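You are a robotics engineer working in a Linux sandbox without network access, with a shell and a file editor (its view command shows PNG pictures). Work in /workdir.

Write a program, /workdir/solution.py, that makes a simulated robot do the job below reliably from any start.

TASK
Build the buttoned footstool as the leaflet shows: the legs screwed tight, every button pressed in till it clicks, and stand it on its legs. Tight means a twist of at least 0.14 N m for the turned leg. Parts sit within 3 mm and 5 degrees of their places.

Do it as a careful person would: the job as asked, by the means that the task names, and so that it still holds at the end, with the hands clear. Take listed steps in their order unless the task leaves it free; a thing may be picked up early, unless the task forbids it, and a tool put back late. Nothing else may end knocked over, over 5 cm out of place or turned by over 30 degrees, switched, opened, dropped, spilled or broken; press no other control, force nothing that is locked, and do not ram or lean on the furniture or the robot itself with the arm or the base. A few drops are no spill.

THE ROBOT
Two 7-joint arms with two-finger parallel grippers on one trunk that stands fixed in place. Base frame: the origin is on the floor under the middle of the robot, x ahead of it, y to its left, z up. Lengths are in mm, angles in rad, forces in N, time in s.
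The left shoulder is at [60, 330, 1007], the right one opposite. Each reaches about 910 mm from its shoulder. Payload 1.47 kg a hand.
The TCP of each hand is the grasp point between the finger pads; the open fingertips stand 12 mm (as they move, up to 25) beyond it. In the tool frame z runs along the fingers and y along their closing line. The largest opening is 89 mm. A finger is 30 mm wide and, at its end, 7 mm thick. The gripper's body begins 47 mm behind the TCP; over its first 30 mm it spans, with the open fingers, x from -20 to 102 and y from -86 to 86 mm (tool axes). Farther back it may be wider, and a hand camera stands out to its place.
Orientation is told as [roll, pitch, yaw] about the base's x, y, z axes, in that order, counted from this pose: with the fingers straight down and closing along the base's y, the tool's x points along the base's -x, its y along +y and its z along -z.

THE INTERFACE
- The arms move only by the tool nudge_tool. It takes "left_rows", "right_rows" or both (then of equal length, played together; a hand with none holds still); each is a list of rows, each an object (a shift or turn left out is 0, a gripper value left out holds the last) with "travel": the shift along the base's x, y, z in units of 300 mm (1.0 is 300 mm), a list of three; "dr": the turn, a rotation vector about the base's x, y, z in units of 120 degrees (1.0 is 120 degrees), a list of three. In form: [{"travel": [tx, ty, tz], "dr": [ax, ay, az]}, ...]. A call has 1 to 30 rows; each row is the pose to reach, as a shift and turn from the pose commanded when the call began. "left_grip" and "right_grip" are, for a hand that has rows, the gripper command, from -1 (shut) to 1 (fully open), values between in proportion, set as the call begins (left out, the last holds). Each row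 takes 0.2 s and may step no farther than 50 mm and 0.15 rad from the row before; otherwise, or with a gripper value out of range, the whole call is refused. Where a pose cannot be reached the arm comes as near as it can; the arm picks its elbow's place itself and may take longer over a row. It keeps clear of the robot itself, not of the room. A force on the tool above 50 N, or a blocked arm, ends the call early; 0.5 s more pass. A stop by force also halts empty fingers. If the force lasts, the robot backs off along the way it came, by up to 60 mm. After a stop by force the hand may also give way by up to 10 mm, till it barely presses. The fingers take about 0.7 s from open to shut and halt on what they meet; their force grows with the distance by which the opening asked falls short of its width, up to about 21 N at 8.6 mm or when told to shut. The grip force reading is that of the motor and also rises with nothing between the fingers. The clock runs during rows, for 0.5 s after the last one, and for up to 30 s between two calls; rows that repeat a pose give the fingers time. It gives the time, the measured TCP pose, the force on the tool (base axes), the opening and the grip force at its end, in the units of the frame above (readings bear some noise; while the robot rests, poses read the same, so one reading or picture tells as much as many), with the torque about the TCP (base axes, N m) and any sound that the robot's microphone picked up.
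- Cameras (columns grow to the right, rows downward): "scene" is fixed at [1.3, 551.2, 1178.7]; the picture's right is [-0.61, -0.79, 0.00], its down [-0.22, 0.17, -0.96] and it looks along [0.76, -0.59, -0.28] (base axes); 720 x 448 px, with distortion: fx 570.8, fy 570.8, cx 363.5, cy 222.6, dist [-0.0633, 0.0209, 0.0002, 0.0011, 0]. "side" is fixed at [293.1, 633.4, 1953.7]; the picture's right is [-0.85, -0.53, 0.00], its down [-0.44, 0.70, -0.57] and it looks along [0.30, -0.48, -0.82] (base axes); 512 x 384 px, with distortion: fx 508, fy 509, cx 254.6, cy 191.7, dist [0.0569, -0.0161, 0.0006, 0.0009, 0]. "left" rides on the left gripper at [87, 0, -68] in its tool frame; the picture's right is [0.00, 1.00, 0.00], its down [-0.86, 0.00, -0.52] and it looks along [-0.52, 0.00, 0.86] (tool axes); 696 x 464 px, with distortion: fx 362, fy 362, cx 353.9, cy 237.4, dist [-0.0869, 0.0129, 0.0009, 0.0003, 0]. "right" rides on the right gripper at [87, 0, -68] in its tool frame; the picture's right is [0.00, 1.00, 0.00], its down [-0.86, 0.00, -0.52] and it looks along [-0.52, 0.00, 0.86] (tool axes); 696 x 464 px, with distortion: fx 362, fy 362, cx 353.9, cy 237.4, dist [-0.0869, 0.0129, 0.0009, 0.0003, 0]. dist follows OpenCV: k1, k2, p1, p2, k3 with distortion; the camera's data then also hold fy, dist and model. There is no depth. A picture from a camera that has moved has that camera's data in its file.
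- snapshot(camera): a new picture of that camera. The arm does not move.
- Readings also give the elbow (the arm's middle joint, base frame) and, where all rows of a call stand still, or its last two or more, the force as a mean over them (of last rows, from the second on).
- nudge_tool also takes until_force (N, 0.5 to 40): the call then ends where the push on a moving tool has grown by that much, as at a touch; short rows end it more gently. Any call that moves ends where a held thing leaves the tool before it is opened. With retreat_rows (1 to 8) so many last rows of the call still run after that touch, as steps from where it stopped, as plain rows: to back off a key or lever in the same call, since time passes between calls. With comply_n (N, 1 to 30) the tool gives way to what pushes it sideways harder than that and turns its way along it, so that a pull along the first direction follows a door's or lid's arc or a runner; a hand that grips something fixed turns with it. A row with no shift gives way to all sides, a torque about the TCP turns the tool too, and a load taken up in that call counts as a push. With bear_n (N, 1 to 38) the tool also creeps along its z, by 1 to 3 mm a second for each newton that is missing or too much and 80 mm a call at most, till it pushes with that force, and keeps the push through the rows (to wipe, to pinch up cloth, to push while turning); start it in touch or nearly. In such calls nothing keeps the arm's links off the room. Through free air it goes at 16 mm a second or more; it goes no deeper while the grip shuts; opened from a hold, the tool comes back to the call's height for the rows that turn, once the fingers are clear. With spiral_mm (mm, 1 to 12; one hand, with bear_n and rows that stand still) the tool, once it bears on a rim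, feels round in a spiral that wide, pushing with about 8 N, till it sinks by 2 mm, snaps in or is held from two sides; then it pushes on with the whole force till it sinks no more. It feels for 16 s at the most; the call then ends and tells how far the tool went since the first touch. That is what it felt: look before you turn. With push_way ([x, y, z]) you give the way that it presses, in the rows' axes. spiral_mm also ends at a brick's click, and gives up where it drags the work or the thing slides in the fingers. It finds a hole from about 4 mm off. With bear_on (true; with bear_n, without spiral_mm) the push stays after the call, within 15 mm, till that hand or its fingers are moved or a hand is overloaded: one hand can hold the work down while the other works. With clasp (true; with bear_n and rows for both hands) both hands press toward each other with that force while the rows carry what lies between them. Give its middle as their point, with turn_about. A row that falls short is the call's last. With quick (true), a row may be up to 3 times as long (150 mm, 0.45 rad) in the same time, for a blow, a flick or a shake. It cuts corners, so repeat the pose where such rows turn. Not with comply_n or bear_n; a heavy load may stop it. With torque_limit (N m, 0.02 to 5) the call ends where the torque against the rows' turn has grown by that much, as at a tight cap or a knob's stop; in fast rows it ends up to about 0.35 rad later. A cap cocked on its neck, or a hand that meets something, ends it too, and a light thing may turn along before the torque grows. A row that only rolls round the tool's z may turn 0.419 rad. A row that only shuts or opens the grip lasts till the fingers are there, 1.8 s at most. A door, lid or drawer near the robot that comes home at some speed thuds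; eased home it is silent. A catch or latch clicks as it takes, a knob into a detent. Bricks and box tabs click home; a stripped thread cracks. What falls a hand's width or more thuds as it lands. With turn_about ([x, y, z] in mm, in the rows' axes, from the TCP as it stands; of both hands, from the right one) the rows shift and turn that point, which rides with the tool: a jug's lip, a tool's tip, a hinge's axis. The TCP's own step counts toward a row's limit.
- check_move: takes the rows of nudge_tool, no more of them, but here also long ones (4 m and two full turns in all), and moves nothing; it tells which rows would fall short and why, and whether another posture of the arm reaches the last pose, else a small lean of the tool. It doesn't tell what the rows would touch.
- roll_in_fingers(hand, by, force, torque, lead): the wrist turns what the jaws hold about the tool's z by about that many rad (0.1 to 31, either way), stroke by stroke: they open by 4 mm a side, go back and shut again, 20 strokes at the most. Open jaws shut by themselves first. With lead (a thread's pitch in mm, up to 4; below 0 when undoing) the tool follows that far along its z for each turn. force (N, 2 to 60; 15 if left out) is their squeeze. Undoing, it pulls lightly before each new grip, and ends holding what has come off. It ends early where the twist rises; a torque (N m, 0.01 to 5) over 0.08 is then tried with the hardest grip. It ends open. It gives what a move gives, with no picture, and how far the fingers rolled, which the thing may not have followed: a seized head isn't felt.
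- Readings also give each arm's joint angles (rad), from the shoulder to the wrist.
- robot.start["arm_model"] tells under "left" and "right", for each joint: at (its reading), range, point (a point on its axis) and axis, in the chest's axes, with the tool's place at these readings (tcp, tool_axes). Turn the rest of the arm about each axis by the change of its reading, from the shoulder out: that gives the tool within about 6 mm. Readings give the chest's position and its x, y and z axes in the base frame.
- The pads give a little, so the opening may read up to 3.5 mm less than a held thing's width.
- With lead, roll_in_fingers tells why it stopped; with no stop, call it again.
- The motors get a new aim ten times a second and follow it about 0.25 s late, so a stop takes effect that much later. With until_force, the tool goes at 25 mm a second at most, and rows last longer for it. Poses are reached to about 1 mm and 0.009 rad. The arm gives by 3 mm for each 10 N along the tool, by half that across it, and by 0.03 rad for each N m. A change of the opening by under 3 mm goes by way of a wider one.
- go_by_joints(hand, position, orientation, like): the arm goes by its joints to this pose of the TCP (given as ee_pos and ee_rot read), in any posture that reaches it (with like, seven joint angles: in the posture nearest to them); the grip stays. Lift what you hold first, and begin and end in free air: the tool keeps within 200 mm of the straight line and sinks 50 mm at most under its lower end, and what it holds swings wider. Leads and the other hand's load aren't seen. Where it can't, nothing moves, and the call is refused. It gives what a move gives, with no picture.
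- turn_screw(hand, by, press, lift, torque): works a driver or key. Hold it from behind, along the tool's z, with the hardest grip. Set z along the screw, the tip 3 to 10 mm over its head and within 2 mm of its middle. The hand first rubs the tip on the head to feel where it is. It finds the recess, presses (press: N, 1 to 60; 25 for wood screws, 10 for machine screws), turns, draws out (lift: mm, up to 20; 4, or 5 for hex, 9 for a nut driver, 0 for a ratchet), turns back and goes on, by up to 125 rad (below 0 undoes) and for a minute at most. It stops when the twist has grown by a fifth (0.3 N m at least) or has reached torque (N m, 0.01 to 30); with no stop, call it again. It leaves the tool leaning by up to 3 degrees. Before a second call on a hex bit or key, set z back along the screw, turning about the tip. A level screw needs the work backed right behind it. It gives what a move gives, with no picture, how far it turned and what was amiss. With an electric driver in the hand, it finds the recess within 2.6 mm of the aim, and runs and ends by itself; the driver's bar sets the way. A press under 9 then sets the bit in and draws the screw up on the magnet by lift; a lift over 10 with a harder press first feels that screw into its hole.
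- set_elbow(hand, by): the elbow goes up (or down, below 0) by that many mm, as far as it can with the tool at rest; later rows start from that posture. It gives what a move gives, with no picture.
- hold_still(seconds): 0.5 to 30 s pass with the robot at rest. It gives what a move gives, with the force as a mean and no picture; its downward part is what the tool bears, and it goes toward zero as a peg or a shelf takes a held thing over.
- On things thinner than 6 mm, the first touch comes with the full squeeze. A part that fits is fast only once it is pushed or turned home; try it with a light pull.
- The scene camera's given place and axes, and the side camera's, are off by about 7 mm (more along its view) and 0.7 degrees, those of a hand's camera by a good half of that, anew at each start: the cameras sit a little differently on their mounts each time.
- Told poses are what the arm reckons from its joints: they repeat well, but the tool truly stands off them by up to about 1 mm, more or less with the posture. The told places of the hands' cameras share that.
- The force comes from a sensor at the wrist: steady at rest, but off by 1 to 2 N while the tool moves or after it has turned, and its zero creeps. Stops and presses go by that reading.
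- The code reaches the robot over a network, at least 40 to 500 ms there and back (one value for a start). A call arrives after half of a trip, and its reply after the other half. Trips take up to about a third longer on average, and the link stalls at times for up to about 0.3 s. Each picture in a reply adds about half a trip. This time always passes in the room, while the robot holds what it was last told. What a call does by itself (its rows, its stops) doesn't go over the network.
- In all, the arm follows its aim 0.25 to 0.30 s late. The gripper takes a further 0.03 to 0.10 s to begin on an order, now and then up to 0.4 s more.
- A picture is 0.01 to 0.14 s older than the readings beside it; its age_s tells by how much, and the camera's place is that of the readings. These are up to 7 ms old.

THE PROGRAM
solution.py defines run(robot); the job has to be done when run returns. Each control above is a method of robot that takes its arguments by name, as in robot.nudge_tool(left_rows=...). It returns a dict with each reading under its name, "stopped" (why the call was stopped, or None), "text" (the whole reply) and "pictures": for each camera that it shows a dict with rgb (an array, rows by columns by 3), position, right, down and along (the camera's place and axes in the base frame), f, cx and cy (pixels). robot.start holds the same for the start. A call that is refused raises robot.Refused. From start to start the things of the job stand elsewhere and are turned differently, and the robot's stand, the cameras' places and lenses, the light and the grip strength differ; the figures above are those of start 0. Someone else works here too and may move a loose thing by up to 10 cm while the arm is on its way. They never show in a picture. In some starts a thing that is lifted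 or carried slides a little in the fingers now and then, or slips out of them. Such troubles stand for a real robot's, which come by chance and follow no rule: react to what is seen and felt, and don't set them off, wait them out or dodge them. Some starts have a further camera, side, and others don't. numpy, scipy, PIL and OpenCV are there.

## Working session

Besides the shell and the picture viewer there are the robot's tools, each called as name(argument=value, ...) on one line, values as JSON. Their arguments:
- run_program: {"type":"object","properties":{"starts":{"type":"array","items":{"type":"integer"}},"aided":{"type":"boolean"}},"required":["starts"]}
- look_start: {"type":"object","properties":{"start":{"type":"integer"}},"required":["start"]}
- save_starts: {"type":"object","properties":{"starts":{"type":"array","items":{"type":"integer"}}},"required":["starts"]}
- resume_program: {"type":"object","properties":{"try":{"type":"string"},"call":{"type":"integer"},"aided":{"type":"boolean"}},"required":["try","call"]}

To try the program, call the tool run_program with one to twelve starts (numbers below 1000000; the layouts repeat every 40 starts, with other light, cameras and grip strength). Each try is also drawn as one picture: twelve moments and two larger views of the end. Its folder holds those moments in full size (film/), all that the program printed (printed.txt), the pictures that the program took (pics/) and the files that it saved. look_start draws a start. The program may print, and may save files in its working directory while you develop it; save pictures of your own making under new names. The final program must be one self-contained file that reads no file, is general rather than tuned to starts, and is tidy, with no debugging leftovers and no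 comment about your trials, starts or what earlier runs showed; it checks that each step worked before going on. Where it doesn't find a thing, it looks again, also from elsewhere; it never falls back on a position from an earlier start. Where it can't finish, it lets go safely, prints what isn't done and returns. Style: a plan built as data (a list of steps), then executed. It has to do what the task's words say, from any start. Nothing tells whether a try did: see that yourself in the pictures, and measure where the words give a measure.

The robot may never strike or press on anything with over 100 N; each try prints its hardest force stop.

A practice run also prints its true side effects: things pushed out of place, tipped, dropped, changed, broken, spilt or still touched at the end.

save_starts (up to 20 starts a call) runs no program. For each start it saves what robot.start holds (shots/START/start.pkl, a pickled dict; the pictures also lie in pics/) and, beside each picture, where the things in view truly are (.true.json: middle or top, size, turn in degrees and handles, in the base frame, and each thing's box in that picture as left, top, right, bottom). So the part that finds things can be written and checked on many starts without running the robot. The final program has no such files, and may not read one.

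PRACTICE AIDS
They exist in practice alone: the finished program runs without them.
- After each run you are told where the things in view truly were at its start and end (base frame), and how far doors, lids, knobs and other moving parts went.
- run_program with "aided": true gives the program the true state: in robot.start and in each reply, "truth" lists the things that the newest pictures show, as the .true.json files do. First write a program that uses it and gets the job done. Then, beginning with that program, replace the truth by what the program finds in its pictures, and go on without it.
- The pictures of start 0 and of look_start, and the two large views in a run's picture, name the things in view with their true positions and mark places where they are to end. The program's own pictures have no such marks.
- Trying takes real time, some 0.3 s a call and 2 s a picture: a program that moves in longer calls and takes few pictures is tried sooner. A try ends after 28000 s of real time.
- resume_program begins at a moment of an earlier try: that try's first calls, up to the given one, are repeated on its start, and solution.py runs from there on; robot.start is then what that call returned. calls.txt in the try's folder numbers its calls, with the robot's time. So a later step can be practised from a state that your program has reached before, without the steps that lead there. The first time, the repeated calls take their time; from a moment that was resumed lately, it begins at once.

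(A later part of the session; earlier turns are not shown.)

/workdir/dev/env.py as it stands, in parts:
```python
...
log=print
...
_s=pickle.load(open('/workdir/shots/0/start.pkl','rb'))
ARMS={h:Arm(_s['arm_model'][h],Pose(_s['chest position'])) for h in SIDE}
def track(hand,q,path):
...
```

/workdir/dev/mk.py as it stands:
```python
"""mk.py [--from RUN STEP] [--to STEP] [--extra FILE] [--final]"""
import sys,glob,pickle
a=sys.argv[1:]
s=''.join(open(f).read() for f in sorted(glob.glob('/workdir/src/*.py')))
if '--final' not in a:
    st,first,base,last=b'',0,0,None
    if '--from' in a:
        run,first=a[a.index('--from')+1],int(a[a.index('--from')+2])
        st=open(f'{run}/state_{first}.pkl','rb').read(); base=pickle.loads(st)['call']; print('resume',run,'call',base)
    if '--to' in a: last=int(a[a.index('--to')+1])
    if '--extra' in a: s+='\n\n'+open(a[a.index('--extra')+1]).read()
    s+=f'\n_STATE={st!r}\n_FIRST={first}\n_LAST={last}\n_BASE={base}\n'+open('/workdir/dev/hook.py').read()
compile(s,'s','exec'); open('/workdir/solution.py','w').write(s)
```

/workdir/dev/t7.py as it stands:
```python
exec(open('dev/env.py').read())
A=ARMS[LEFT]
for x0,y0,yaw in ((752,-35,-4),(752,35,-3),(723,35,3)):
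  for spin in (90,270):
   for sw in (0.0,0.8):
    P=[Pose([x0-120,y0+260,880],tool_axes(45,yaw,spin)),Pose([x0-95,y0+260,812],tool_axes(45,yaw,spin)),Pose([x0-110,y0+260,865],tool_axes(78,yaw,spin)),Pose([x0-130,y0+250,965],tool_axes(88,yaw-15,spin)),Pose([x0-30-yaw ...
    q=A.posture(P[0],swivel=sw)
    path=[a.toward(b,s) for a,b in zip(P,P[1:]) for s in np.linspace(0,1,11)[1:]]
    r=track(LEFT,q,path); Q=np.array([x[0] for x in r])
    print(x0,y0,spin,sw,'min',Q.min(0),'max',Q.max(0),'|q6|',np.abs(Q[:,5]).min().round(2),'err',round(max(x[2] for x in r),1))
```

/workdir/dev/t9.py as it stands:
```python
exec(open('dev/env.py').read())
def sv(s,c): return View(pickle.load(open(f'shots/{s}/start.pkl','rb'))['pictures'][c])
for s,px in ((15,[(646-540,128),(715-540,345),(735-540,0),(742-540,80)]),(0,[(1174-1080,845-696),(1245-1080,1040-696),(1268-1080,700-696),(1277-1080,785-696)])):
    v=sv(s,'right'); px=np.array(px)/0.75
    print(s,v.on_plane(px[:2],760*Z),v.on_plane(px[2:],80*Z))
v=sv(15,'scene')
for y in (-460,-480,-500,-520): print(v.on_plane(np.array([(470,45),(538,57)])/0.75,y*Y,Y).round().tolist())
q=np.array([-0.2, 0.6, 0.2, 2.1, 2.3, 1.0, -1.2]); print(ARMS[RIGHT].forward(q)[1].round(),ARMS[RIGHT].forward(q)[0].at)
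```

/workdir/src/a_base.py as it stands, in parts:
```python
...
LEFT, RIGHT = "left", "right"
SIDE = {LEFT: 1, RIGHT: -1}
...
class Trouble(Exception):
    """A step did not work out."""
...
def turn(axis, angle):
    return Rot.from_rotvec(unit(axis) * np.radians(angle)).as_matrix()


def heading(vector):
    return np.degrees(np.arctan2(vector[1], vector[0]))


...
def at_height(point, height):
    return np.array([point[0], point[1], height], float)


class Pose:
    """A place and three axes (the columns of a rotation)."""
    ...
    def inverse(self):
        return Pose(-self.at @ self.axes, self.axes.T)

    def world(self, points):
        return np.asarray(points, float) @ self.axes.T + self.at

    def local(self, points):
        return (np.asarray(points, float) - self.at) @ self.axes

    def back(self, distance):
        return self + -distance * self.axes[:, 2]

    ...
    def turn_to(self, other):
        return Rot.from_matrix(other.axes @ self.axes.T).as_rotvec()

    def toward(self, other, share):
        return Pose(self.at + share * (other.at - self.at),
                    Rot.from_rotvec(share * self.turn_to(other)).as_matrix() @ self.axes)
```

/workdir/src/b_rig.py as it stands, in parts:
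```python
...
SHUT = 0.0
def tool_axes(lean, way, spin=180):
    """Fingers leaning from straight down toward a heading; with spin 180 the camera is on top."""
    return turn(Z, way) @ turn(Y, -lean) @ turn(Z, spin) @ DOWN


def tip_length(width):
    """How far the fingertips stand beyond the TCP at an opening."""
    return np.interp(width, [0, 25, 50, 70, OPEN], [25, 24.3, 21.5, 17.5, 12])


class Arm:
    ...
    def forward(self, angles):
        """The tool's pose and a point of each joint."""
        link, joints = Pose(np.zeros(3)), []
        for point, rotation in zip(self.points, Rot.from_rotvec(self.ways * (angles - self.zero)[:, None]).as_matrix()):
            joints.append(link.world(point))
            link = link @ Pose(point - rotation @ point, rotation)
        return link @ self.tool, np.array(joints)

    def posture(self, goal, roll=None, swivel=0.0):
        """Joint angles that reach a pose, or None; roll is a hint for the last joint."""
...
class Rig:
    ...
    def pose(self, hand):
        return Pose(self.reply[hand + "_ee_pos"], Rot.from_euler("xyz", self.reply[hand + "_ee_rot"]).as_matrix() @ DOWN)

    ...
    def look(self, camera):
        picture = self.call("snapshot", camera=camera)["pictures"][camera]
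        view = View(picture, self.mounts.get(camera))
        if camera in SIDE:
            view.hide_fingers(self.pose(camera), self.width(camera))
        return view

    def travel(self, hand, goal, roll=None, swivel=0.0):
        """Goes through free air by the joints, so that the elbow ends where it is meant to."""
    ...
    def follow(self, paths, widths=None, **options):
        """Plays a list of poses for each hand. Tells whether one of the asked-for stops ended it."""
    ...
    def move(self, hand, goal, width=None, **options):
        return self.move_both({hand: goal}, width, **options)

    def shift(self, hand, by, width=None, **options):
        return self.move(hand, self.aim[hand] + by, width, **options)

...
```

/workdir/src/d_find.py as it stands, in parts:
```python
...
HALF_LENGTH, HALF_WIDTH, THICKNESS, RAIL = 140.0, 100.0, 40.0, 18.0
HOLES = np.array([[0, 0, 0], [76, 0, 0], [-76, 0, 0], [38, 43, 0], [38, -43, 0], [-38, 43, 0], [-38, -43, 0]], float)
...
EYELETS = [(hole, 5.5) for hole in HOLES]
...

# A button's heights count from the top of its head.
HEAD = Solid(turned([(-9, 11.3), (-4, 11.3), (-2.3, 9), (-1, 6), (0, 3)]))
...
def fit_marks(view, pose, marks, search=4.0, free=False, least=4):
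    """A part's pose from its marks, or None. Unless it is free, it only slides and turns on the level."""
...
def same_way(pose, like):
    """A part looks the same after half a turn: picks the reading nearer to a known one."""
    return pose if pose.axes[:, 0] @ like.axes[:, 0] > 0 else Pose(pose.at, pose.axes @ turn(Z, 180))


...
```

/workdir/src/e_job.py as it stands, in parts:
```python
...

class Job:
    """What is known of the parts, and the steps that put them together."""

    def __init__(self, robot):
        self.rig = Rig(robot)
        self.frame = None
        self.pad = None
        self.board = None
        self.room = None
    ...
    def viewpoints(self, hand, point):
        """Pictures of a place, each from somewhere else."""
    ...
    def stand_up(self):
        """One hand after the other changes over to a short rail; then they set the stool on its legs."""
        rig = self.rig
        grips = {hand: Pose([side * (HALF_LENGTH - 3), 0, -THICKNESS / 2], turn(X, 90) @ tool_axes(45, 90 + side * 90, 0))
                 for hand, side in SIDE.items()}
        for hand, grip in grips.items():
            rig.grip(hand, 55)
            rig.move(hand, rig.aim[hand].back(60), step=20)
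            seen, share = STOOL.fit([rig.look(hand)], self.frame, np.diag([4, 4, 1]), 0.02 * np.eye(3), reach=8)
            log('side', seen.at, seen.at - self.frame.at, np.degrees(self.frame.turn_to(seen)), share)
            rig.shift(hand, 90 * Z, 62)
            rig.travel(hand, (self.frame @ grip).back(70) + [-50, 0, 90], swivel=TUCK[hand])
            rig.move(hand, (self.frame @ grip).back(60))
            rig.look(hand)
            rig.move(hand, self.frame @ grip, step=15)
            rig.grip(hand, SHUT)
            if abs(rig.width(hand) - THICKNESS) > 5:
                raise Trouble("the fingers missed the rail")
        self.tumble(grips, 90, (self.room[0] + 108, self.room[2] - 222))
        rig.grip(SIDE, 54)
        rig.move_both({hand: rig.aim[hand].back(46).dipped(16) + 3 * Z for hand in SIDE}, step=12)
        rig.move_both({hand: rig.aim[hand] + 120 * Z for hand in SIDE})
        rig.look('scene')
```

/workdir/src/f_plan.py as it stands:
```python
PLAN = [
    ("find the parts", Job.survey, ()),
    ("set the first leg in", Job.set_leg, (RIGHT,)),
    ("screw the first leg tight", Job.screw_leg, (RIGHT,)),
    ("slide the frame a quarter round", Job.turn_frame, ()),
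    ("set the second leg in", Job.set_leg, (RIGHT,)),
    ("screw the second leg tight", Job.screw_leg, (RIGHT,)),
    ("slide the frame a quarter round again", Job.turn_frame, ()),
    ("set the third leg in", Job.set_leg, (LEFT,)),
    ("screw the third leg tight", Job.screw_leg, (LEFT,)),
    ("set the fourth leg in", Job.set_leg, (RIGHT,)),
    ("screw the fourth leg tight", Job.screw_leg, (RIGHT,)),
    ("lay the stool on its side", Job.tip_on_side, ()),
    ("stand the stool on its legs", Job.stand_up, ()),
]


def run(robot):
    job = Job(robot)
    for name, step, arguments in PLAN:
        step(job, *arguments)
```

```bash
cd /workdir && cat dev/hook.py; cat runs/012_start15/log.txt | tail -40; ls -la dev/t8.py dev/t9.py dev/t7.py; cat dev/t8.py | head -40; python3 -c "
exec(open('dev/env.py').read())
for h in SIDE:
    m=_s['arm_model'][h]; print(h, np.array(m['range']).T); print(np.array(m['point'])); print(np.array(m['axis'])); print(m['at'], m['tcp'])
"
```

```text
# ======== dev hook
import pickle as _pk, traceback as _tb, time as _tm
np.set_printoptions(precision=2, suppress=True, linewidth=200)
_N = [_BASE]; _TR = {}
def log(*a):
    with open('log.txt', 'a') as f: print('   #', *[round(float(x), 2) if isinstance(x, float) else x for x in a], file=f)
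_call = Rig.call
def _logged(self, name, **kw):
    try: o = _call(self, name, **kw)
    except Trouble as e:
        log('REFUSED', e); raise
    _N[0] += 1
    with open('log.txt', 'a') as f:
        if name == 'snapshot':
            print(_N[0], 'snap', kw['camera'], file=f)
            _pk.dump({'pic': o['pictures'][kw['camera']], 'cam': kw['camera'], 'truth': o.get('truth'), 'mounts': self.mounts, 'read': {k: v for k, v in self.reply.items() if k != 'pictures'}}, open('v%03d.pkl' % _N[0], 'wb'))
            for t in o.get('truth') or []:
                k = (t['name'], tuple(t['centre']), t['yaw'], t['tilt'])
                if k not in _TR and 'board' not in t['name'] and 'leaflet' not in t['name']:
                    _TR[k] = 1; print('      TRUE', *k, t['foot_top_z'], file=f)
        elif 'left_ee_pos' in o:
            hs = [h for h in SIDE if h + '_rows' in kw or kw.get('hand') == h] or list(SIDE)
            for h in hs:
                print(_N[0], name[:5], h[0].upper(), 't', o['t'], o[h + '_ee_pos'], 'F', o[h + '_force'], 'T', o[h + '_wrist_torque'], 'w', o[h + '_width'], 'g', o[h + '_grip_force'], 'q', np.round(o[h + '_joint angles'], 1).tolist(), 'ey', round(o[h + '_elbow'][1]), file=f)
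            ex = [l for l in o['text'].split('\n') if not l.startswith(('left_', 'right_', 't:', 'chest', 'pictures', 'truth', 'left joints allow', 'right joints allow'))]
            if ex: print('      !', ' | '.join(ex).replace("the force on the tool changed by as much as was asked; the commanded pose now lies on the row's line, as far along as the tool got", 'touch')[:500], file=f)
        else: print(_N[0], name, o['text'][:300].replace('\n', ' | '), file=f)
    return o
Rig.call = _logged
_init = Job.__init__
def _init2(self, robot):
    st = _pk.loads(_STATE) if _STATE else None
    if st:
        for k, v in st['start'].items(): robot.start[k] = v
    _init(self, robot)
    for t in robot.start.get('truth') or []: _TR[(t['name'], tuple(t['centre']), t['yaw'], t['tilt'])] = 1
    if st:
        self.__dict__.update(_un(st['job'])); self.rig.mounts = st['mounts']; self.rig.aim = _un(st['aim'])
Job.__init__ = _init2
def _en(v):
    if isinstance(v, Pose): return ('POSE', v.at.tolist(), v.axes.tolist())
    if isinstance(v, dict): return {k: _en(x) for k, x in v.items()}
    if isinstance(v, list): return [_en(x) for x in v]
    return v
def _un(v):
    if isinstance(v, tuple) and len(v) == 3 and isinstance(v[0], str) and v[0] == 'POSE': return Pose(v[1], v[2])
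    if isinstance(v, dict): return {k: _un(x) for k, x in v.items()}
    if isinstance(v, list): return [_un(x) for x in v]
    return v
def _dump(job, i):
    _pk.dump({'call': _N[0], 'job': _en({k: v for k, v in job.__dict__.items() if k != 'rig'}), 'mounts': job.rig.mounts, 'aim': _en(job.rig.aim),
              'start': {k: job.rig.robot.start[k] for k in ('arm_model', 'chest position', 'chest axes')}}, open('state_%d.pkl' % i, 'wb'))
def _wrap(i, name, step):
    def go(job, *a):
        log('=== STEP', i, name, 'call', _N[0], 't', job.rig.reply['t'], 'cpu %.0f' % _tm.process_time())
        try: r = step(job, *a)
        except Exception as e:
            log('TROUBLE', repr(e), _tb.format_exc() if not isinstance(e, Trouble) else [f.name for f in _tb.extract_tb(e.__traceback__)]); raise
        _dump(job, i + 1)
        return r
    return go
PLAN = [(s[0], _wrap(i, s[0], s[1]), *s[2:]) for i, s in enumerate(PLAN)][_FIRST:_LAST]
236 snap scene
      TRUE footstool frame (715.0, -67.0, 879.0) 86.0 0 [859.0, 899.0]
      TRUE turned leg (769.0, -173.0, 821.0) -114.0 0 [769.0, 874.0]
      TRUE turned leg (646.0, -164.0, 821.0) 160.0 0 [769.0, 874.0]
      TRUE turned leg (785.0, 31.0, 821.0) -128.0 0 [769.0, 874.0]
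      TRUE turned leg (661.0, 40.0, 821.0) 75.0 0 [769.0, 874.0]
   # === STEP 13 x call 236 t 566.4 cpu 1
237 go_by R t 570.2 [469.8, -270.1, 1020.1] F [-0.4, -0.2, -0.1] T [0.05, -0.05, 0.0] w 53.6 g 0.1 q [0.1, -0.2, 0.0, 2.1, 0.0, 1.2, -0.4] ey -332
238 go_by L t 573.5 [665.5, -36.8, 1068.9] F [1.5, -0.2, 0.4] T [0.03, 0.19, 0.01] w 53.6 g 0.1 q [0.6, 0.4, -0.0, 1.4, 0.0, 0.8, -0.0] ey 242
239 snap left
240 go_by L t 576.0 [612.8, -47.1, 1108.2] F [1.7, 0.1, 0.6] T [-0.01, 0.23, 0.02] w 53.6 g 0.1 q [0.7, 0.3, -0.0, 1.5, -0.4, 0.8, 0.7] ey 252
241 snap left
242 go_by L t 579.0 [670.6, -13.1, 1089.8] F [1.4, -0.1, 0.5] T [0.04, 0.17, -0.02] w 53.6 g 0.0 q [0.4, 0.4, 0.1, 1.3, 0.2, 0.9, -0.5] ey 260
243 snap left
244 go_by L t 581.4 [690.4, 14.5, 959.8] F [1.6, -0.4, 0.8] T [0.06, 0.21, 0.07] w 53.6 g 0.0 q [0.5, 0.8, 0.0, 1.0, -0.0, 1.3, 0.1] ey 220
245 nudge L t 583.1 [690.0, 15.6, 932.0] F [1.8, 0.0, 0.4] T [0.0, 0.23, 0.07] w 0.0 g 16.7 q [0.5, 0.8, 0.0, 1.0, -0.0, 1.2, 0.1] ey 221
246 nudge L t 586.4 [690.2, 15.8, 911.3] F [-0.2, 0.1, 0.8] T [0.0, 0.01, 0.01] w 0.0 g 15.3 q [0.5, 0.8, 0.0, 1.1, -0.0, 1.1, 0.1] ey 220
      ! stopped in row 13 (left hand): touch
   # probe [690.2  15.8 886.3]
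247 nudge L t 588.3 [689.2, 15.2, 949.6] F [0.0, 0.0, 0.2] T [0.01, 0.0, 0.0] w 0.0 g 16.9 q [0.5, 0.8, 0.0, 1.0, -0.0, 1.2, 0.1] ey 221
248 go_by L t 590.6 [628.0, 0.0, 959.7] F [-0.1, 0.1, 0.2] T [-0.01, -0.01, 0.0] w 0.0 g 16.9 q [0.5, 0.6, 0.0, 1.3, -0.0, 1.1, 0.2] ey 230
249 nudge L t 591.9 [628.2, -0.4, 931.3] F [0.1, 0.2, 0.0] T [-0.02, 0.02, -0.01] w 0.0 g 17.0 q [0.5, 0.6, 0.0, 1.4, -0.0, 1.0, 0.2] ey 228
250 nudge L t 593.9 [628.5, -0.6, 925.1] F [-0.3, 0.1, 1.0] T [0.01, -0.03, 0.0] w 0.0 g 17.4 q [0.5, 0.6, 0.0, 1.4, -0.0, 1.0, 0.2] ey 228
      ! stopped in row 5 (left hand): touch
   # probe [628.5  -0.6 900.1]
251 nudge L t 595.9 [627.3, -0.7, 963.3] F [-0.1, -0.1, 0.2] T [0.01, -0.01, 0.0] w 0.0 g 17.1 q [0.5, 0.6, 0.0, 1.3, -0.0, 1.1, 0.2] ey 231
252 nudge L t 598.0 [627.0, -0.4, 1024.3] F [-0.1, -0.1, -0.1] T [0.02, -0.01, 0.0] w 0.0 g 16.9 q [0.5, 0.5, 0.0, 1.2, -0.0, 1.3, 0.2] ey 231
253 go_by L t 600.0 [712.1, 233.6, 985.7] F [-0.4, 0.0, 0.0] T [-0.01, -0.03, -0.02] w 0.0 g 17.0 q [0.2, 0.3, -0.0, 1.8, 0.0, 0.5, -0.0] ey 309
254 snap left
   # [769.48 225.55 818.3 ]
255 go_by L t 602.7 [668.2, 204.7, 1025.4] F [-0.4, 0.1, 0.5] T [-0.03, 0.02, -0.04] w 0.0 g 16.9 q [0.3, 0.1, -0.0, 1.9, -0.5, 0.6, 0.8] ey 306
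256 snap left
   # [768.88 225.67 818.32]
257 go_by L t 606.3 [708.4, 258.1, 1007.5] F [-0.4, 0.0, 0.1] T [0.0, -0.03, -0.01] w 0.0 g 17.2 q [0.0, 0.3, 0.1, 1.7, 0.3, 0.7, -0.6] ey 325
258 snap left
   # [769.18 225.43 817.06]
259 go_by L t 611.6 [498.4, 245.4, 950.8] F [-0.5, 0.6, 0.7] T [-0.08, 0.15, -0.15] w 0.0 g 17.1 q [-0.4, -0.4, 0.6, 2.6, -2.8, 0.3, 1.5] ey 275
260 nudge L t 613.2 [497.9, 244.9, 840.6] F [-0.8, 0.6, 0.6] T [-0.08, 0.11, -0.15] w 50.4 g 0.1 q [-0.4, 0.0, 0.7, 2.7, -2.8, 0.8, 1.4] ey 316
261 snap left
262 nudge L t 615.2 [498.0, 245.2, 950.6] F [-0.6, 0.5, 0.7] T [-0.07, 0.13, -0.13] w 50.4 g 0.1 q [-0.4, -0.4, 0.6, 2.6, -2.8, 0.3, 1.5] ey 275
-rw-r--r-- 1 agent agent  885 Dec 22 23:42 dev/t7.py
-rw-r--r-- 1 agent agent 1546 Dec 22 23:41 dev/t8.py
-rw-r--r-- 1 agent agent  633 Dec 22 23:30 dev/t9.py
exec(open('dev/env.py').read())
st=pickle.load(open('runs/012_start15/state_13.pkl','rb')); fr=Pose(*st['job']['frame'][1:]); pad=Pose(*st['job']['pad'][1:])
fs=sorted(glob.glob('runs/012_start15/v*.pkl'))
vs=[loadv(f) for f in fs[5:]]
for d in (14,):
    print(d,[ (lambda p:p and p.at.round(1).tolist())(fit_marks(v,fr,[(h+(d-40)*Z,3.6) for h in HOLES])) for v in vs[:3]])
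p=fit_marks(vs[0],fr,[(h-26*Z,3.6) for h in HOLES])
def rect(v,pose,hx,hy,k=4):
    xs,ys=np.meshgrid(np.arange(-hx,hx,1/k),np.arange(-hy,hy,1/k)); g=pose.world(np.stack([xs,ys,0*xs],-1))
    return v.sample(v.rgb,g),xs[0],ys[:,0]
im,xs,ys=rect(vs[0],p@Pose(-40*Z),160,115)
L=np.log(im+8)
from scipy.signal import find_peaks
for prof,c in ((L[300:620].mean(0),xs),(L[:,400:880].mean(1),ys)):
    e=contrast(gaussian_filter1d(prof,2,axis=0,order=1)); i=find_peaks(e,height=0.012)[0]; print([(float(c[k]),round(float(e[k]),3)) for k in i])
pv=vs[-4]; pp=find_pad([pv]); print(pp.at)
im2,xs,ys=rect(pv,pp,160,115); L=np.log(im2+8)
for prof,c in ((L[300:620].mean(0),xs),(L[:,400:880].mean(1),ys)):
    e=contrast(gaussian_filter1d(prof,2,axis=0,order=1)); i=find_peaks(e,height=0.012)[0]; print([(float(c[k]),round(float(e[k]),3)) for k in i])
for hl,hw in ((120,80),(121,81),(122,82)):
    S=Solid(slab(hl,hw,-36,-3))
    r,sh=S.fit(vs[-4:-1]+vs[:2],pp,2*np.eye(3),[0.02*Z]); print(hl,r.at,sh)
S=Solid(slab(121,81,-36,-3)); r,sh=S.fit(vs[-4:],pp,2*np.eye(3),[0.02*Z])
cv2.imwrite('my/m1.png',np.hstack([crop(v,S.outline(v,r)[0][::3],2,size=190) for v in (vs[-4],vs[-1])]))
left [[-3.05 -2.02 -3.05 -0.05 -3.05 -1.66 -3.05]
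 [ 3.05  2.06  3.05  3.16  3.05  3.11  3.05]]
[[ 60.  330.    0. ]
 [ 60.  330.    0. ]
 [ -1.6 419.5 272.1]
 [ 38.1 390.5 290.6]
 [313.  173.  310.2]
 [313.  173.  310.2]
 [371.4 124.3 213.2]]
[[ 0.    0.   -1.  ]
 [ 0.82  0.57  0.  ]
 [ 0.21 -0.31 -0.93]
 [ 0.62  0.78 -0.11]
 [-0.76  0.63  0.16]
 [ 0.64  0.77 -0.  ]
 [ 0.    0.    1.  ]]
[0.96848, -0.37996, -0.31381, 2.10015, -0.11624, 1.40551, -2.4466] [371.4, 124.3, 63.4]
right [[-3.05 -2.02 -3.05 -0.05 -3.05 -1.66 -3.05]
 [ 3.05  2.06  3.05  3.16  3.05  3.11  3.05]]
[[  60.  -330.     0. ]
 [  60.  -330.     0. ]
 [ -33.  -380.9  273.1]
 [  13.  -364.2  291.9]
 [ 340.6 -239.1  310.4]
 [ 340.6 -239.1  310.4]
 [ 411.4 -211.1  213.5]]
[[ 0.    0.    1.  ]
 [-0.48  0.88  0.  ]
 [-0.32 -0.17  0.93]
 [-0.36  0.93  0.05]
 [ 0.92  0.36 -0.17]
 [-0.37  0.93  0.  ]
 [ 0.    0.   -1.  ]]
[0.50056, -0.37036, -0.14259, 2.10749, -0.05184, 1.4001, -2.76722] [411.5, -211.0, 63.7]
```

View /workdir/runs/012_start15/film.png

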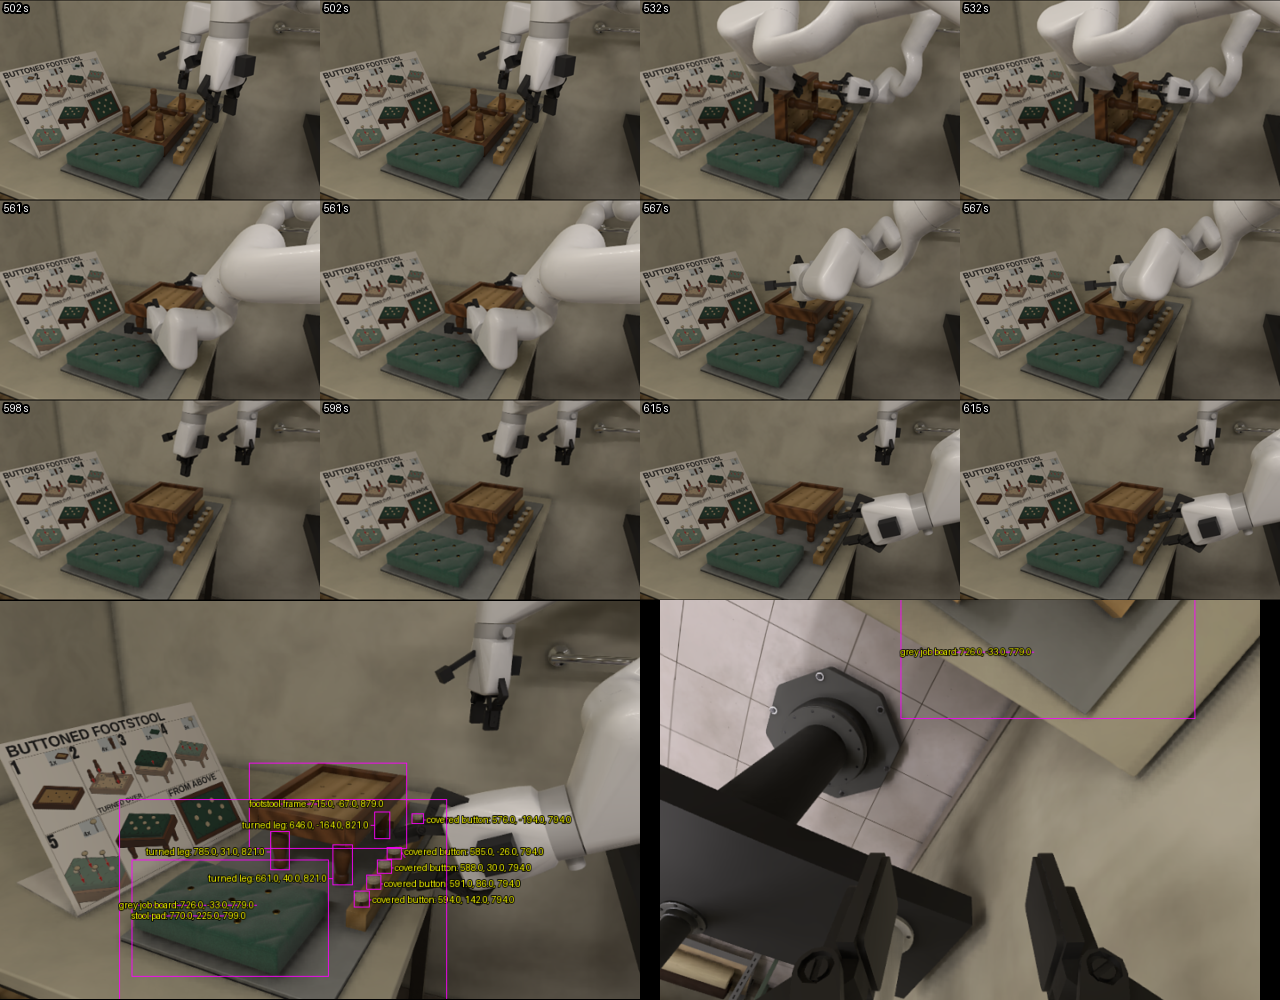

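```bash
cd /workdir && cat > dev/t7.py <<'EOF'
exec(open('dev/env.py').read())
A=ARMS[LEFT]
def post(goal,sw,q5,q7):
    def miss(a):
        t=A.forward(a)[0]; return np.r_[t.at-goal.at,200*t.turn_to(goal),3*(a[2]-sw)]
    f=least_squares(miss,[0.4,0.5,sw,1.3,q5,1.0,q7],bounds=(A.low,A.high),xtol=1e-4,ftol=1e-4,max_nfev=60)
    return f.x if np.linalg.norm(f.fun[:6])<1 else None
for x0,y0,yaw in ((752,-35,-4),(752,35,-3),(723,35,3)):
  for spin in (270,):
   for sw in (-0.4,-0.8,-1.2):
    P=[Pose([x0-120,y0+260,880],tool_axes(45,yaw,spin)),Pose([x0-95,y0+260,812],tool_axes(45,yaw,spin)),Pose([x0-110,y0+260,865],tool_axes(78,yaw,spin)),Pose([x0-130,y0+250,965],tool_axes(88,yaw-15,spin)),Pose([x0-30-yaw*2.3,y0+90,960],tool_axes(84,yaw-90,spin)),Pose([x0-30-yaw*2.3,y0+80,935],tool_axes(84,yaw-90,spin)),Pose([x0-30-yaw*2.3,y0+50,945],tool_axes(45,yaw-90,spin)),Pose([x0-30-yaw*2.3,y0+80,975],tool_axes(45,yaw-90,spin))]
    q=post(P[0],sw,1.5,-1)
    if q is None: print('none'); continue
    path=[a.toward(b,s) for a,b in zip(P,P[1:]) for s in np.linspace(0,1,11)[1:]]
    r=track(LEFT,q,path); Q=np.array([x[0] for x in r])
    print(x0,y0,spin,sw,'q0',q,'min',Q.min(0),'max',Q.max(0),'err',round(max(x[2] for x in r),1),'elb',r[9][1][3].round(),r[49][1][3].round())
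EOF
python3 dev/t7.py
```

```text
752 -35 270 -0.4 q0 [ 0.62  0.38 -0.41  1.91  2.97 -0.11 -1.17] min [ 0.34  0.13 -0.96  0.79  1.59 -0.1  -1.38] max [ 0.93  1.18 -0.35  2.48  3.35  1.81 -0.15] err 0.2 elb [ 238.  241. 1228.] [ 341.  262. 1079.]
752 -35 270 -0.8 q0 [ 1.11  0.46 -0.8   2.08  2.08  0.04 -0.08] min [ 0.54  0.49 -1.61  0.82  2.11  0.06 -0.59] max [ 1.65  1.41 -0.81  2.51  3.29  2.05 -0.08] err 0.2 elb [ 201.  152. 1200.] [ 336.  221. 1035.]
752 -35 270 -1.2 q0 [ 1.44  0.72 -1.2   2.16  1.95  0.31  0.26] min [ 0.57  0.75 -1.88  0.84  1.98  0.32 -0.28] max [ 1.69  1.56 -1.09  2.51  3.24  2.13  0.25] err 0.2 elb [ 174.   99. 1157.] [ 333.  212. 1004.]
752 35 270 -0.4 q0 [ 0.57  0.32 -0.4   2.06  2.33 -0.01 -0.57] min [ 0.3   0.17 -1.13  0.93  1.68  0.   -1.22] max [ 1.07  1.19 -0.42  2.51  3.18  1.96 -0.27] err 0.2 elb [ 232.  238. 1231.] [ 344.  277. 1080.]
752 35 270 -0.8 q0 [ 0.96  0.4  -0.8   2.13  2.09  0.11 -0.22] min [ 0.38  0.43 -1.46  0.94  1.92  0.13 -0.83] max [ 1.44  1.28 -0.81  2.54  3.19  2.06 -0.23] err 0.1 elb [ 218.  186. 1214.] [ 344.  260. 1063.]
752 35 270 -1.2 q0 [ 1.3   0.63 -1.2   2.2   1.99  0.35  0.07] min [ 0.46  0.66 -1.69  0.96  2.02  0.37 -0.52] max [ 1.5   1.42 -1.08  2.56  3.2   2.17  0.06] err 0.2 elb [ 200.  129. 1176.] [ 343.  242. 1034.]
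723 35 270 -0.4 q0 [ 0.73  0.29 -0.62  2.07  2.97 -0.06 -1.16] min [ 0.46 -0.03 -1.11  1.38  1.51 -0.05 -1.47] max [ 1.    0.95 -0.49  2.61  3.37  1.9  -0.35] err 0.2 elb [ 221.  250. 1244.] [ 309.  245. 1146.]
723 35 270 -0.8 q0 [ 0.98  0.34 -0.8   2.13  2.5  -0.02 -0.57] min [ 0.62  0.37 -1.56  1.38  1.83  0.   -0.88] max [ 1.66  1.15 -0.76  2.64  3.35  2.08 -0.33] err 0.1 elb [ 208.  198. 1229.] [ 310.  205. 1109.]
723 35 270 -1.2 q0 [ 1.39  0.56 -1.2   2.26  2.07  0.19  0.06] min [ 0.75  0.59 -1.91  1.43  2.1   0.22 -0.37] max [ 1.68  1.56 -1.09  2.65  3.29  2.3   0.05] err 0.2 elb [ 180.  123. 1183.] [ 308.  166. 1027.]
```

```bash
cd /workdir
cat > dev/t7.py <<'EOF'
exec(open('dev/env.py').read())
A=ARMS[LEFT]
for x0,y0,yaw in ((752,-35,-4),(752,35,-3),(723,35,3),(723,-35,3)):
  for lean in (35,40):
   for sw in (0,):
    s=270
    P=[Pose([x0-100,y0+260,880],tool_axes(lean,yaw,s)),Pose([x0-85,y0+260,812],tool_axes(lean,yaw,s)),Pose([x0-25,y0+260,965],tool_axes(lean,yaw,s)),Pose([x0-25,y0+260,1120],tool_axes(lean,yaw,s)),Pose([x0-30-yaw*2.3,y0+80,1020],tool_axes(72,yaw-90,s)),Pose([x0-30-yaw*2.3,y0+80,935],tool_axes(82,yaw-90,s)),Pose([x0-30-yaw*2.3,y0+70,945],tool_axes(50,yaw-90,s)),Pose([x0-30-yaw*2.3,y0+100,975],tool_axes(50,yaw-90,s))]
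    q=A.posture(P[0],swivel=sw)
    if q is None: print('none'); continue
    path=[a.toward(b,s) for a,b in zip(P,P[1:]) for s in np.linspace(0,1,11)[1:]]
    r=track(LEFT,q,path); Q=np.array([x[0] for x in r])
    print(x0,y0,lean,'q0',q,'min',Q.min(0),'max',Q.max(0),'err',round(max(x[2] for x in r),1))
for lean in (22,25,28):
  for p in ((764,0,995),(764,-30,995),(570,-203,829),(590,-203,829),(560,0,829),(570,-203,900)):
    for way in (0,8):
      q=ARMS[RIGHT].posture(Pose(np.array(p)-[10,0,0],tool_axes(lean,way,0))); print(lean,p,way,q)
EOF
python3 dev/t7.py
```

```text
752 -35 35 q0 [ 0.12  0.3  -0.    2.19 -0.58  0.05  2.19] min [-0.59  0.25 -0.21  0.95 -0.66 -0.11 -0.25] max [0.29 1.33 1.07 2.18 0.58 1.2  2.31] err 0.1
752 -35 40 q0 [ 0.57  0.34 -0.3   2.24  0.58 -0.12  1.23] min [ 0.08  0.24 -0.76  0.89  0.21 -0.29 -0.49] max [0.85 1.08 0.01 2.24 1.47 1.52 1.54] err 0.2
752 35 35 q0 [ 0.05  0.27 -0.    2.26 -0.05 -0.    1.62] min [-0.36  0.2  -0.02  1.02 -0.06 -0.15 -0.44] max [0.07 1.12 0.58 2.25 0.99 1.36 1.63] err 0.2
752 35 40 q0 [ 0.21  0.31 -0.    2.2   1.04 -0.12  0.65] min [-0.26  0.22 -0.89  0.97  0.35 -0.37 -0.53] max [0.85 1.06 0.52 2.19 1.55 1.67 1.35] err 0.2
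723 35 35 q0 [-0.02  0.21 -0.    2.31 -0.76  0.02  2.36] min [-0.68  0.1  -0.43  1.48 -1.   -0.18 -0.55] max [0.34 0.98 0.87 2.3  1.01 1.06 2.66] err 0.1
723 35 40 q0 [ 0.49  0.26 -0.24  2.3   1.07 -0.17  0.79] min [-0.05  0.13 -1.37  1.41  0.37 -0.4  -0.68] max [1.32 0.85 0.3  2.29 1.77 1.72 1.45] err 0.2
723 -35 35 q0 [ 0.12  0.23 -0.    2.24 -0.94  0.12  2.65] min [-0.57  0.12 -0.25  1.45 -1.33 -0.01 -0.54] max [0.31 1.03 0.94 2.23 0.99 0.94 3.08] err 0.2
723 -35 40 q0 [ 1.04  0.36 -0.71  2.31  0.77 -0.11  1.27] min [ 0.39  0.17 -1.35  1.39  0.35 -0.31 -0.67] max [ 1.39  0.83 -0.21  2.31  1.8   1.58  1.59] err 0.2
22 (764, 0, 995) 0 [ 0.45  0.96  0.12  0.65 -0.3   1.21 -2.58]
22 (764, 0, 995) 8 [ 0.45  0.9   0.08  0.75 -0.2   1.13 -2.74]
22 (764, -30, 995) 0 [ 0.41  0.83  0.1   0.87 -0.27  1.11 -2.6 ]
22 (764, -30, 995) 8 [ 0.44  0.8   0.    0.93 -0.13  1.05 -2.8 ]
22 (570, -203, 829) 0 [ 0.19  0.21  0.03  2.37 -0.45  0.21 -2.49]
22 (570, -203, 829) 8 [ 0.23  0.2   0.    2.39 -0.22  0.17 -2.84]
22 (590, -203, 829) 0 [ 0.23  0.26  0.    2.3  -0.39  0.23 -2.55]
22 (590, -203, 829) 8 [ 0.2   0.25  0.03  2.32 -0.21  0.19 -2.86]
22 (560, 0, 829) 0 [ 0.62  0.42  0.    2.01 -0.53  0.45 -2.06]
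22 (560, 0, 829) 8 [ 0.42  0.42  0.2   2.03 -0.63  0.42 -2.15]
22 (570, -203, 900) 0 [-1.13  0.3   1.41  2.29 -0.79  0.55 -2.29]
22 (570, -203, 900) 8 [-1.07  0.16  1.32  2.33 -0.47  0.42 -2.67]
25 (764, 0, 995) 0 [ 0.5   0.85  0.    0.85 -0.23  1.06 -2.57]
25 (764, 0, 995) 8 [ 0.43  0.82  0.1   0.92 -0.26  1.01 -2.7 ]
25 (764, -30, 995) 0 [ 0.39  0.77  0.12  1.   -0.32  1.   -2.56]
25 (764, -30, 995) 8 [ 0.41  0.74  0.06  1.06 -0.2   0.94 -2.75]
25 (570, -203, 829) 0 [ 0.09  0.21  0.1   2.38 -0.7   0.16 -2.28]
25 (570, -203, 829) 8 [ 0.11  0.21  0.09  2.42 -0.46  0.09 -2.64]
25 (590, -203, 829) 0 [ 0.19  0.25  0.01  2.32 -0.58  0.16 -2.39]
25 (590, -203, 829) 8 [ 0.21  0.25  0.    2.36 -0.3   0.1  -2.78]
25 (560, 0, 829) 0 [ 0.62  0.41  0.    2.04 -0.66  0.41 -1.94]
25 (560, 0, 829) 8 [ 0.6   0.4   0.    2.07 -0.62  0.33 -2.13]
25 (570, -203, 900) 0 [-0.17  0.03  0.42  2.38 -0.37  0.33 -2.57]
25 (570, -203, 900) 8 [-0.53  0.03  0.78  2.39 -0.23  0.3  -2.84]
28 (764, 0, 995) 0 [ 0.44  0.8   0.12  0.97 -0.38  0.97 -2.49]
28 (764, 0, 995) 8 [ 0.3   0.78  0.34  1.03 -0.5   0.93 -2.59]
28 (764, -30, 995) 0 [ 0.36  0.72  0.17  1.1  -0.41  0.91 -2.49]
28 (764, -30, 995) 8 [ 0.35  0.69  0.15  1.16 -0.32  0.85 -2.69]
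28 (570, -203, 829) 0 [ 0.15  0.21  0.02  2.38 -0.93  0.1  -2.07]
28 (570, -203, 829) 8 [-0.16  0.23  0.3   2.39 -0.95  0.07 -2.23]
28 (590, -203, 829) 0 [ 0.17  0.26  0.    2.33 -0.83  0.11 -2.16]
28 (590, -203, 829) 8 [ 0.17  0.26  0.    2.37 -0.55  0.03 -2.56]
28 (560, 0, 829) 0 [ 0.62  0.41  0.    2.05 -0.81  0.39 -1.81]
28 (560, 0, 829) 8 [ 0.59  0.4   0.    2.09 -0.79  0.29 -1.97]
28 (570, -203, 900) 0 [ 0.24  0.02  0.    2.41 -0.45  0.26 -2.49]
28 (570, -203, 900) 8 [-0.43  0.02  0.66  2.43 -0.27  0.21 -2.8 ]
```

```bash
cd /workdir && python3 - <<'EOF'
s=open('src/d_find.py').read()
s=s.replace('''# A button's heights''','''# The pad's own axes: x along its length, from the heel that is held to the toe; the origin at the middle eyelet.
PAD_LENGTH, PAD_THICKNESS, RISER, RECESS = 240.0, 36.0, 12.0, 14.0
HEEL, TOE = np.array([[-PAD_LENGTH / 2, 0, -PAD_THICKNESS], [PAD_LENGTH / 2, 0, -PAD_THICKNESS]])
DECK_MARKS = [(hole + (RECESS - THICKNESS) * Z, 3.6) for hole in HOLES]

# A button's heights''')
open('src/d_find.py','w').write(s)
s=open('src/e_job.py').read()
s=s.replace("""        rig.look('scene')
""","""
    # ---- the pad

    def seat(self):
        \"\"\"Where the pad belongs in the upright stool, its toe to the right.\"\"\"
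        return same_way(self.frame @ Pose((RECESS - THICKNESS - PAD_THICKNESS) * Z, turn(X, 180)), Pose(Z, turn(Z, -90)))

    def find_pad(self, hand):
        for view in self.viewpoints(hand, self.pad.at):
            pad = find_pad([view])
            pad = pad and fit_marks(view, Pose(at_height(pad.at, self.pad.at[2]), pad.axes), EYELETS, search=6)
            if pad:
                self.pad = same_way(pad, self.pad)
                log('pad', self.pad.at, heading(self.pad.axes[:, 0]))
                return
        raise Trouble("the pad was not found")

    def pick_pad(self):
        \"\"\"Hooks a finger under the pad's near end, raises that end, takes a deeper hold and lifts.\"\"\"
        rig = self.rig
        self.pad = same_way(Pose(at_height(self.pad.at, self.board.at[2] + RISER + PAD_THICKNESS), self.pad.axes), self.board)
        self.find_pad(LEFT)
        ahead, heel, toe = self.pad.axes[:, 0], self.pad.world(HEEL), self.pad.world(TOE)
        way = heading(ahead)
        start = under(heel - 10 * ahead, way, 52, 80, 9)
        rig.travel(LEFT, start + 90 * Z, swivel=-0.3)
        rig.move(LEFT, start + 6 * Z, 80, step=20, rest=1)
        if not rig.shift(LEFT, -12 * Z, step=1, until_force=2):
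            raise Trouble("the finger did not meet the board")
        log('board touch', rig.pose(LEFT).at - start.at)
        rig.move(LEFT, Pose(at_height(start.at, rig.pose(LEFT).at[2] + 0.8) + 12 * ahead, start.axes), step=2)
        rig.look('scene')
        rig.grip(LEFT, SHUT)
        toe = toe - 4 * ahead - RISER * Z
        rig.follow({LEFT: [under(sloped(toe, way, slope).world(HEEL), way, 52, PAD_THICKNESS / np.cos(np.radians(52 - slope)), 9)
                           for slope in np.linspace(5, 47, 25)]})
        rig.look('scene')
        rig.grip(LEFT, PAD_THICKNESS + 10)
        rig.move(LEFT, rig.aim[LEFT].back(-18), step=3)
        rig.grip(LEFT, SHUT)
        rig.look('scene')
        rig.shift(LEFT, 150 * Z, step=10)
        rig.look('scene')
        if abs(rig.width(LEFT) - PAD_THICKNESS) > 5:
            raise Trouble("the fingers do not hold the pad")
        self.held = under(HEEL, 0, 0, PAD_THICKNESS, 24).inverse()

    def carry_pad(self):
        rig = self.rig
        seat = self.seat()
        stand = tool_axes(25, 60)
        rig.travel(RIGHT, Pose(seat.world([60, 0, 0]) - stand @ [-55, 0, 190], stand))
        self.frame = fit_marks(rig.look(RIGHT), self.frame, DECK_MARKS, search=8)
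        log('stool', self.frame.at, heading(self.frame.axes[:, 0]))
        seat = self.seat()
        pad = rig.aim[LEFT] @ self.held
        ends = [[*pad.world(TOE), heading(pad.axes[:, 0]), 52], [*seat.world(TOE + [-10, 0, 45]), heading(seat.axes[:, 0]), 14]]
        rig.follow({LEFT: [sloped(row[:3], *row[3:]) @ self.held.inverse() for row in np.linspace(*ends, 31)[1:]]})
        view = rig.look(RIGHT)
        guess = rig.pose(LEFT) @ self.held
        pad = fit_marks(view, guess, EYELETS, search=18, free=True)
        log('pad in hand', guess.local(pad.at), np.degrees(guess.turn_to(pad)))
        self.held = rig.pose(LEFT).inverse() @ pad

    def lay_pad(self):
        rig = self.rig
        seat = self.seat()
        way = heading(seat.axes[:, 0])
        grip = self.held.inverse()
        for aside in (0, 2, -2, 4, -4):
            rig.move(LEFT, sloped(seat.world(TOE + [-8, aside, RECESS + 6]), way, 14) @ grip, step=8)
            rig.shift(LEFT, -(RECESS + 6) * Z, step=2, until_force=3)
            view = rig.look(RIGHT)
            pad = fit_marks(view, rig.pose(LEFT) @ self.held, EYELETS, search=12, free=True)
            log('toe', seat.local(pad.world(TOE)) - TOE, np.degrees(seat.turn_to(pad)))
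            if seat.local(pad.world(TOE))[2] - TOE[2] < RECESS / 2:
                break
        heel = sloped(seat.world(TOE), way, 7.5).world(HEEL)
        rig.move(LEFT, sloped(seat.world(TOE), way, 7.5) @ grip, step=3)
        overlap = tip_length(PAD_THICKNESS) - self.held.world(HEEL)[2]
        log('overlap', overlap)
        rig.look(RIGHT)
        rig.look('scene')
        for width in (46, 56, 66, 76):
            rig.move(LEFT, under(heel, way, 7.5, width, overlap), width)
        rig.follow({LEFT: [under(heel, way, slope, 76, overlap) for slope in np.linspace(7.5, 38, 15)]})
        rig.look('scene')
        rig.follow({LEFT: [under(heel - 5 * share * Z, way, 38, 76, overlap - share * (overlap + 8)) for share in np.linspace(0, 1, 16)]})
        rig.look('scene')
        rig.move(LEFT, rig.aim[LEFT].back(40) + 30 * Z, step=15)
        pad = fit_marks(rig.look(RIGHT), seat, EYELETS, search=12, free=True)
        log('laid', seat.local(pad.at), np.degrees(seat.turn_to(pad)))
""")
s=s.replace('''class Job:''','''def sloped(toe, way, slope):
    """The pose of the pad when it slopes down toward its toe."""
    axes = turn(Z, way) @ turn(Y, slope)
    return Pose(toe - axes @ TOE, axes)


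def under(heel, way, slope, width, overlap):
    """The tool's pose when its sloping lower finger reaches some way under the pad's heel."""
    axes = tool_axes(90 - slope, way, 270)
    return Pose(heel - axes @ [0, -width / 2, tip_length(width) - overlap], axes)


class Job:''')
open('src/e_job.py','w').write(s)
s=open('src/f_plan.py').read()
s=s.replace('''Job.stand_up, ()),
''','''Job.stand_up, ()),
    ("park", Job.park, (RIGHT,)),
    ("pick the pad up", Job.pick_pad, ()),
    ("carry the pad over the stool", Job.carry_pad, ()),
    ("lay the pad in", Job.lay_pad, ()),
''')
open('src/f_plan.py','w').write(s)
EOF
python3 -c "
exec(open('dev/env.py').read())
print(tool_axes(38,0,270)); u=under(HEEL,0,0,36,24); print(u.at)
u=under(np.array([650,225,781.]),0,52,80,9); print(u.at, u.world([[0,-40,tip_length(80)],[0,-47,tip_length(80)],[0,40,tip_length(80)]]))
for x,y in ((721,0),(721,-68),(690,-68)):
  seat=Pose([x,y,921],turn(Z,-90)); st=tool_axes(25,60); g=Pose(seat.world([60,0,0])-st@[-55,0,190],st); q=ARMS[RIGHT].posture(g); print(g.at,g.world([87,0,-68]),q,ARMS[RIGHT].forward(q)[1][3:])
"
python3 dev/mk.py --from runs/012_start15 13
```

```text
[[ 0.    0.79  0.62]
 [ 1.   -0.    0.  ]
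 [ 0.    0.62 -0.79]]
[-119.07   -0.    -18.  ]
[678.07 225.   810.04] [[655.54 225.   773.91]
 [650.02 225.   769.6 ]
 [718.58 225.   823.16]]
[ 705.77  -86.37 1116.44] [ 730.83  -42.97 1214.84] [ 0.26  0.57  0.    0.96  0.31  1.31 -0.82] [[ 254.81 -277.6  1225.73]
 [ 581.98 -189.65 1318.16]
 [ 581.98 -189.65 1318.16]
 [ 674.12 -141.22 1252.2 ]]
[ 705.77 -154.37 1116.44] [ 730.83 -110.97 1214.84] [ 0.15  0.49  0.    1.07  0.35  1.31 -0.94] [[ 242.42 -301.7  1240.37]
 [ 580.15 -249.36 1321.08]
 [ 580.15 -249.36 1321.08]
 [ 674.12 -209.22 1252.2 ]]
[ 674.77 -154.37 1116.44] [ 699.83 -110.97 1214.84] [ 0.17  0.35  0.    1.28  0.35  1.24 -0.95] [[ 207.23 -305.42 1264.4 ]
 [ 549.01 -248.42 1321.43]
 [ 549.01 -248.42 1321.43]
 [ 643.12 -209.22 1252.2 ]]
resume runs/012_start15 call 236
```

```bash
cd /workdir && sed -i 's/Pose(seat.world(\[60, 0, 0\]) - stand @ \[-55, 0, 190\], stand)/Pose(seat.at - stand @ [-10, 0, 190], stand)/' src/e_job.py && python3 dev/mk.py --from runs/012_start15 13
```

```text
resume runs/012_start15 call 236
```

resume_program(try="012_start15", call=236, aided=true)

```text
start 15: the program crashed; ended at 604 s after 17 calls; force stops 0; side effects: none; picture: runs/013_start15/film.png
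truly, at the start (base frame, mm): footstool frame middle [746.0, -34.0, 789.0], turned -93.0 degrees; stool pad middle [770.0, 225.0, 799.0], turned -3.0 degrees; turned leg middle [651.0, -314.0, 824.0], turned -93.0 degrees; turned leg middle [655.0, -239.0, 824.0], turned -93.0 degrees; turned leg middle [736.0, -319.0, 824.0], turned -93.0 degrees; turned leg middle [740.0, -244.0, 824.0], turned -93.0 degrees; covered button middle [594.0, 142.0, 794.0], turned -93.0 degrees; covered button middle [591.0, 86.0, 794.0], turned -93.0 degrees; covered button middle [588.0, 30.0, 794.0], turned -93.0 degrees; covered button middle [585.0, -26.0, 794.0], turned -93.0 degrees; covered button middle [582.0, -82.0, 794.0], turned -93.0 degrees; covered button middle [579.0, -138.0, 794.0], turned -93.0 degrees; covered button middle [576.0, -194.0, 794.0], turned -93.0 degrees; grey job board middle [726.0, -33.0, 779.0], turned -93.0 degrees
truly, at the end (base frame, mm): footstool frame middle [715.0, -67.0, 879.0], turned 86.0 degrees; stool pad middle [789.0, 220.0, 799.0], turned -2.0 degrees; turned leg middle [769.0, -173.0, 821.0], turned -114.0 degrees; turned leg middle [646.0, -164.0, 821.0], turned 160.0 degrees; turned leg middle [785.0, 31.0, 821.0], turned -128.0 degrees; turned leg middle [661.0, 40.0, 821.0], turned 75.0 degrees; covered button middle [595.0, 142.0, 794.0], turned -93.0 degrees; covered button middle [591.0, 86.0, 794.0], turned -93.0 degrees; covered button middle [588.0, 30.0, 794.0], turned -93.0 degrees; covered button middle [585.0, -26.0, 794.0], turned -93.0 degrees; covered button middle [582.0, -82.0, 794.0], turned -93.0 degrees; covered button middle [579.0, -138.0, 794.0], turned -93.0 degrees; covered button middle [576.0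, -194.0, 794.0], turned -93.0 degrees; grey job board middle [726.0, -33.0, 779.0], turned -93.0 degrees; leaflet middle [1071.0, 67.0, 893.0], turned -102.0 degrees
Traceback (most recent call last):
  File "solution.py", line 1015, in run
    step(job, *arguments)
    ~~~~^^^^^^^^^^^^^^^^^
  File "solution.py", line 1078, in go
    try: r = step(job, *a)
             ~~~~^^^^^^^^^
  File "solution.py", line 941, in pick_pad
    raise Trouble("the fingers do not hold the pad")
<run_path>.Trouble: the fingers do not hold the pad
```

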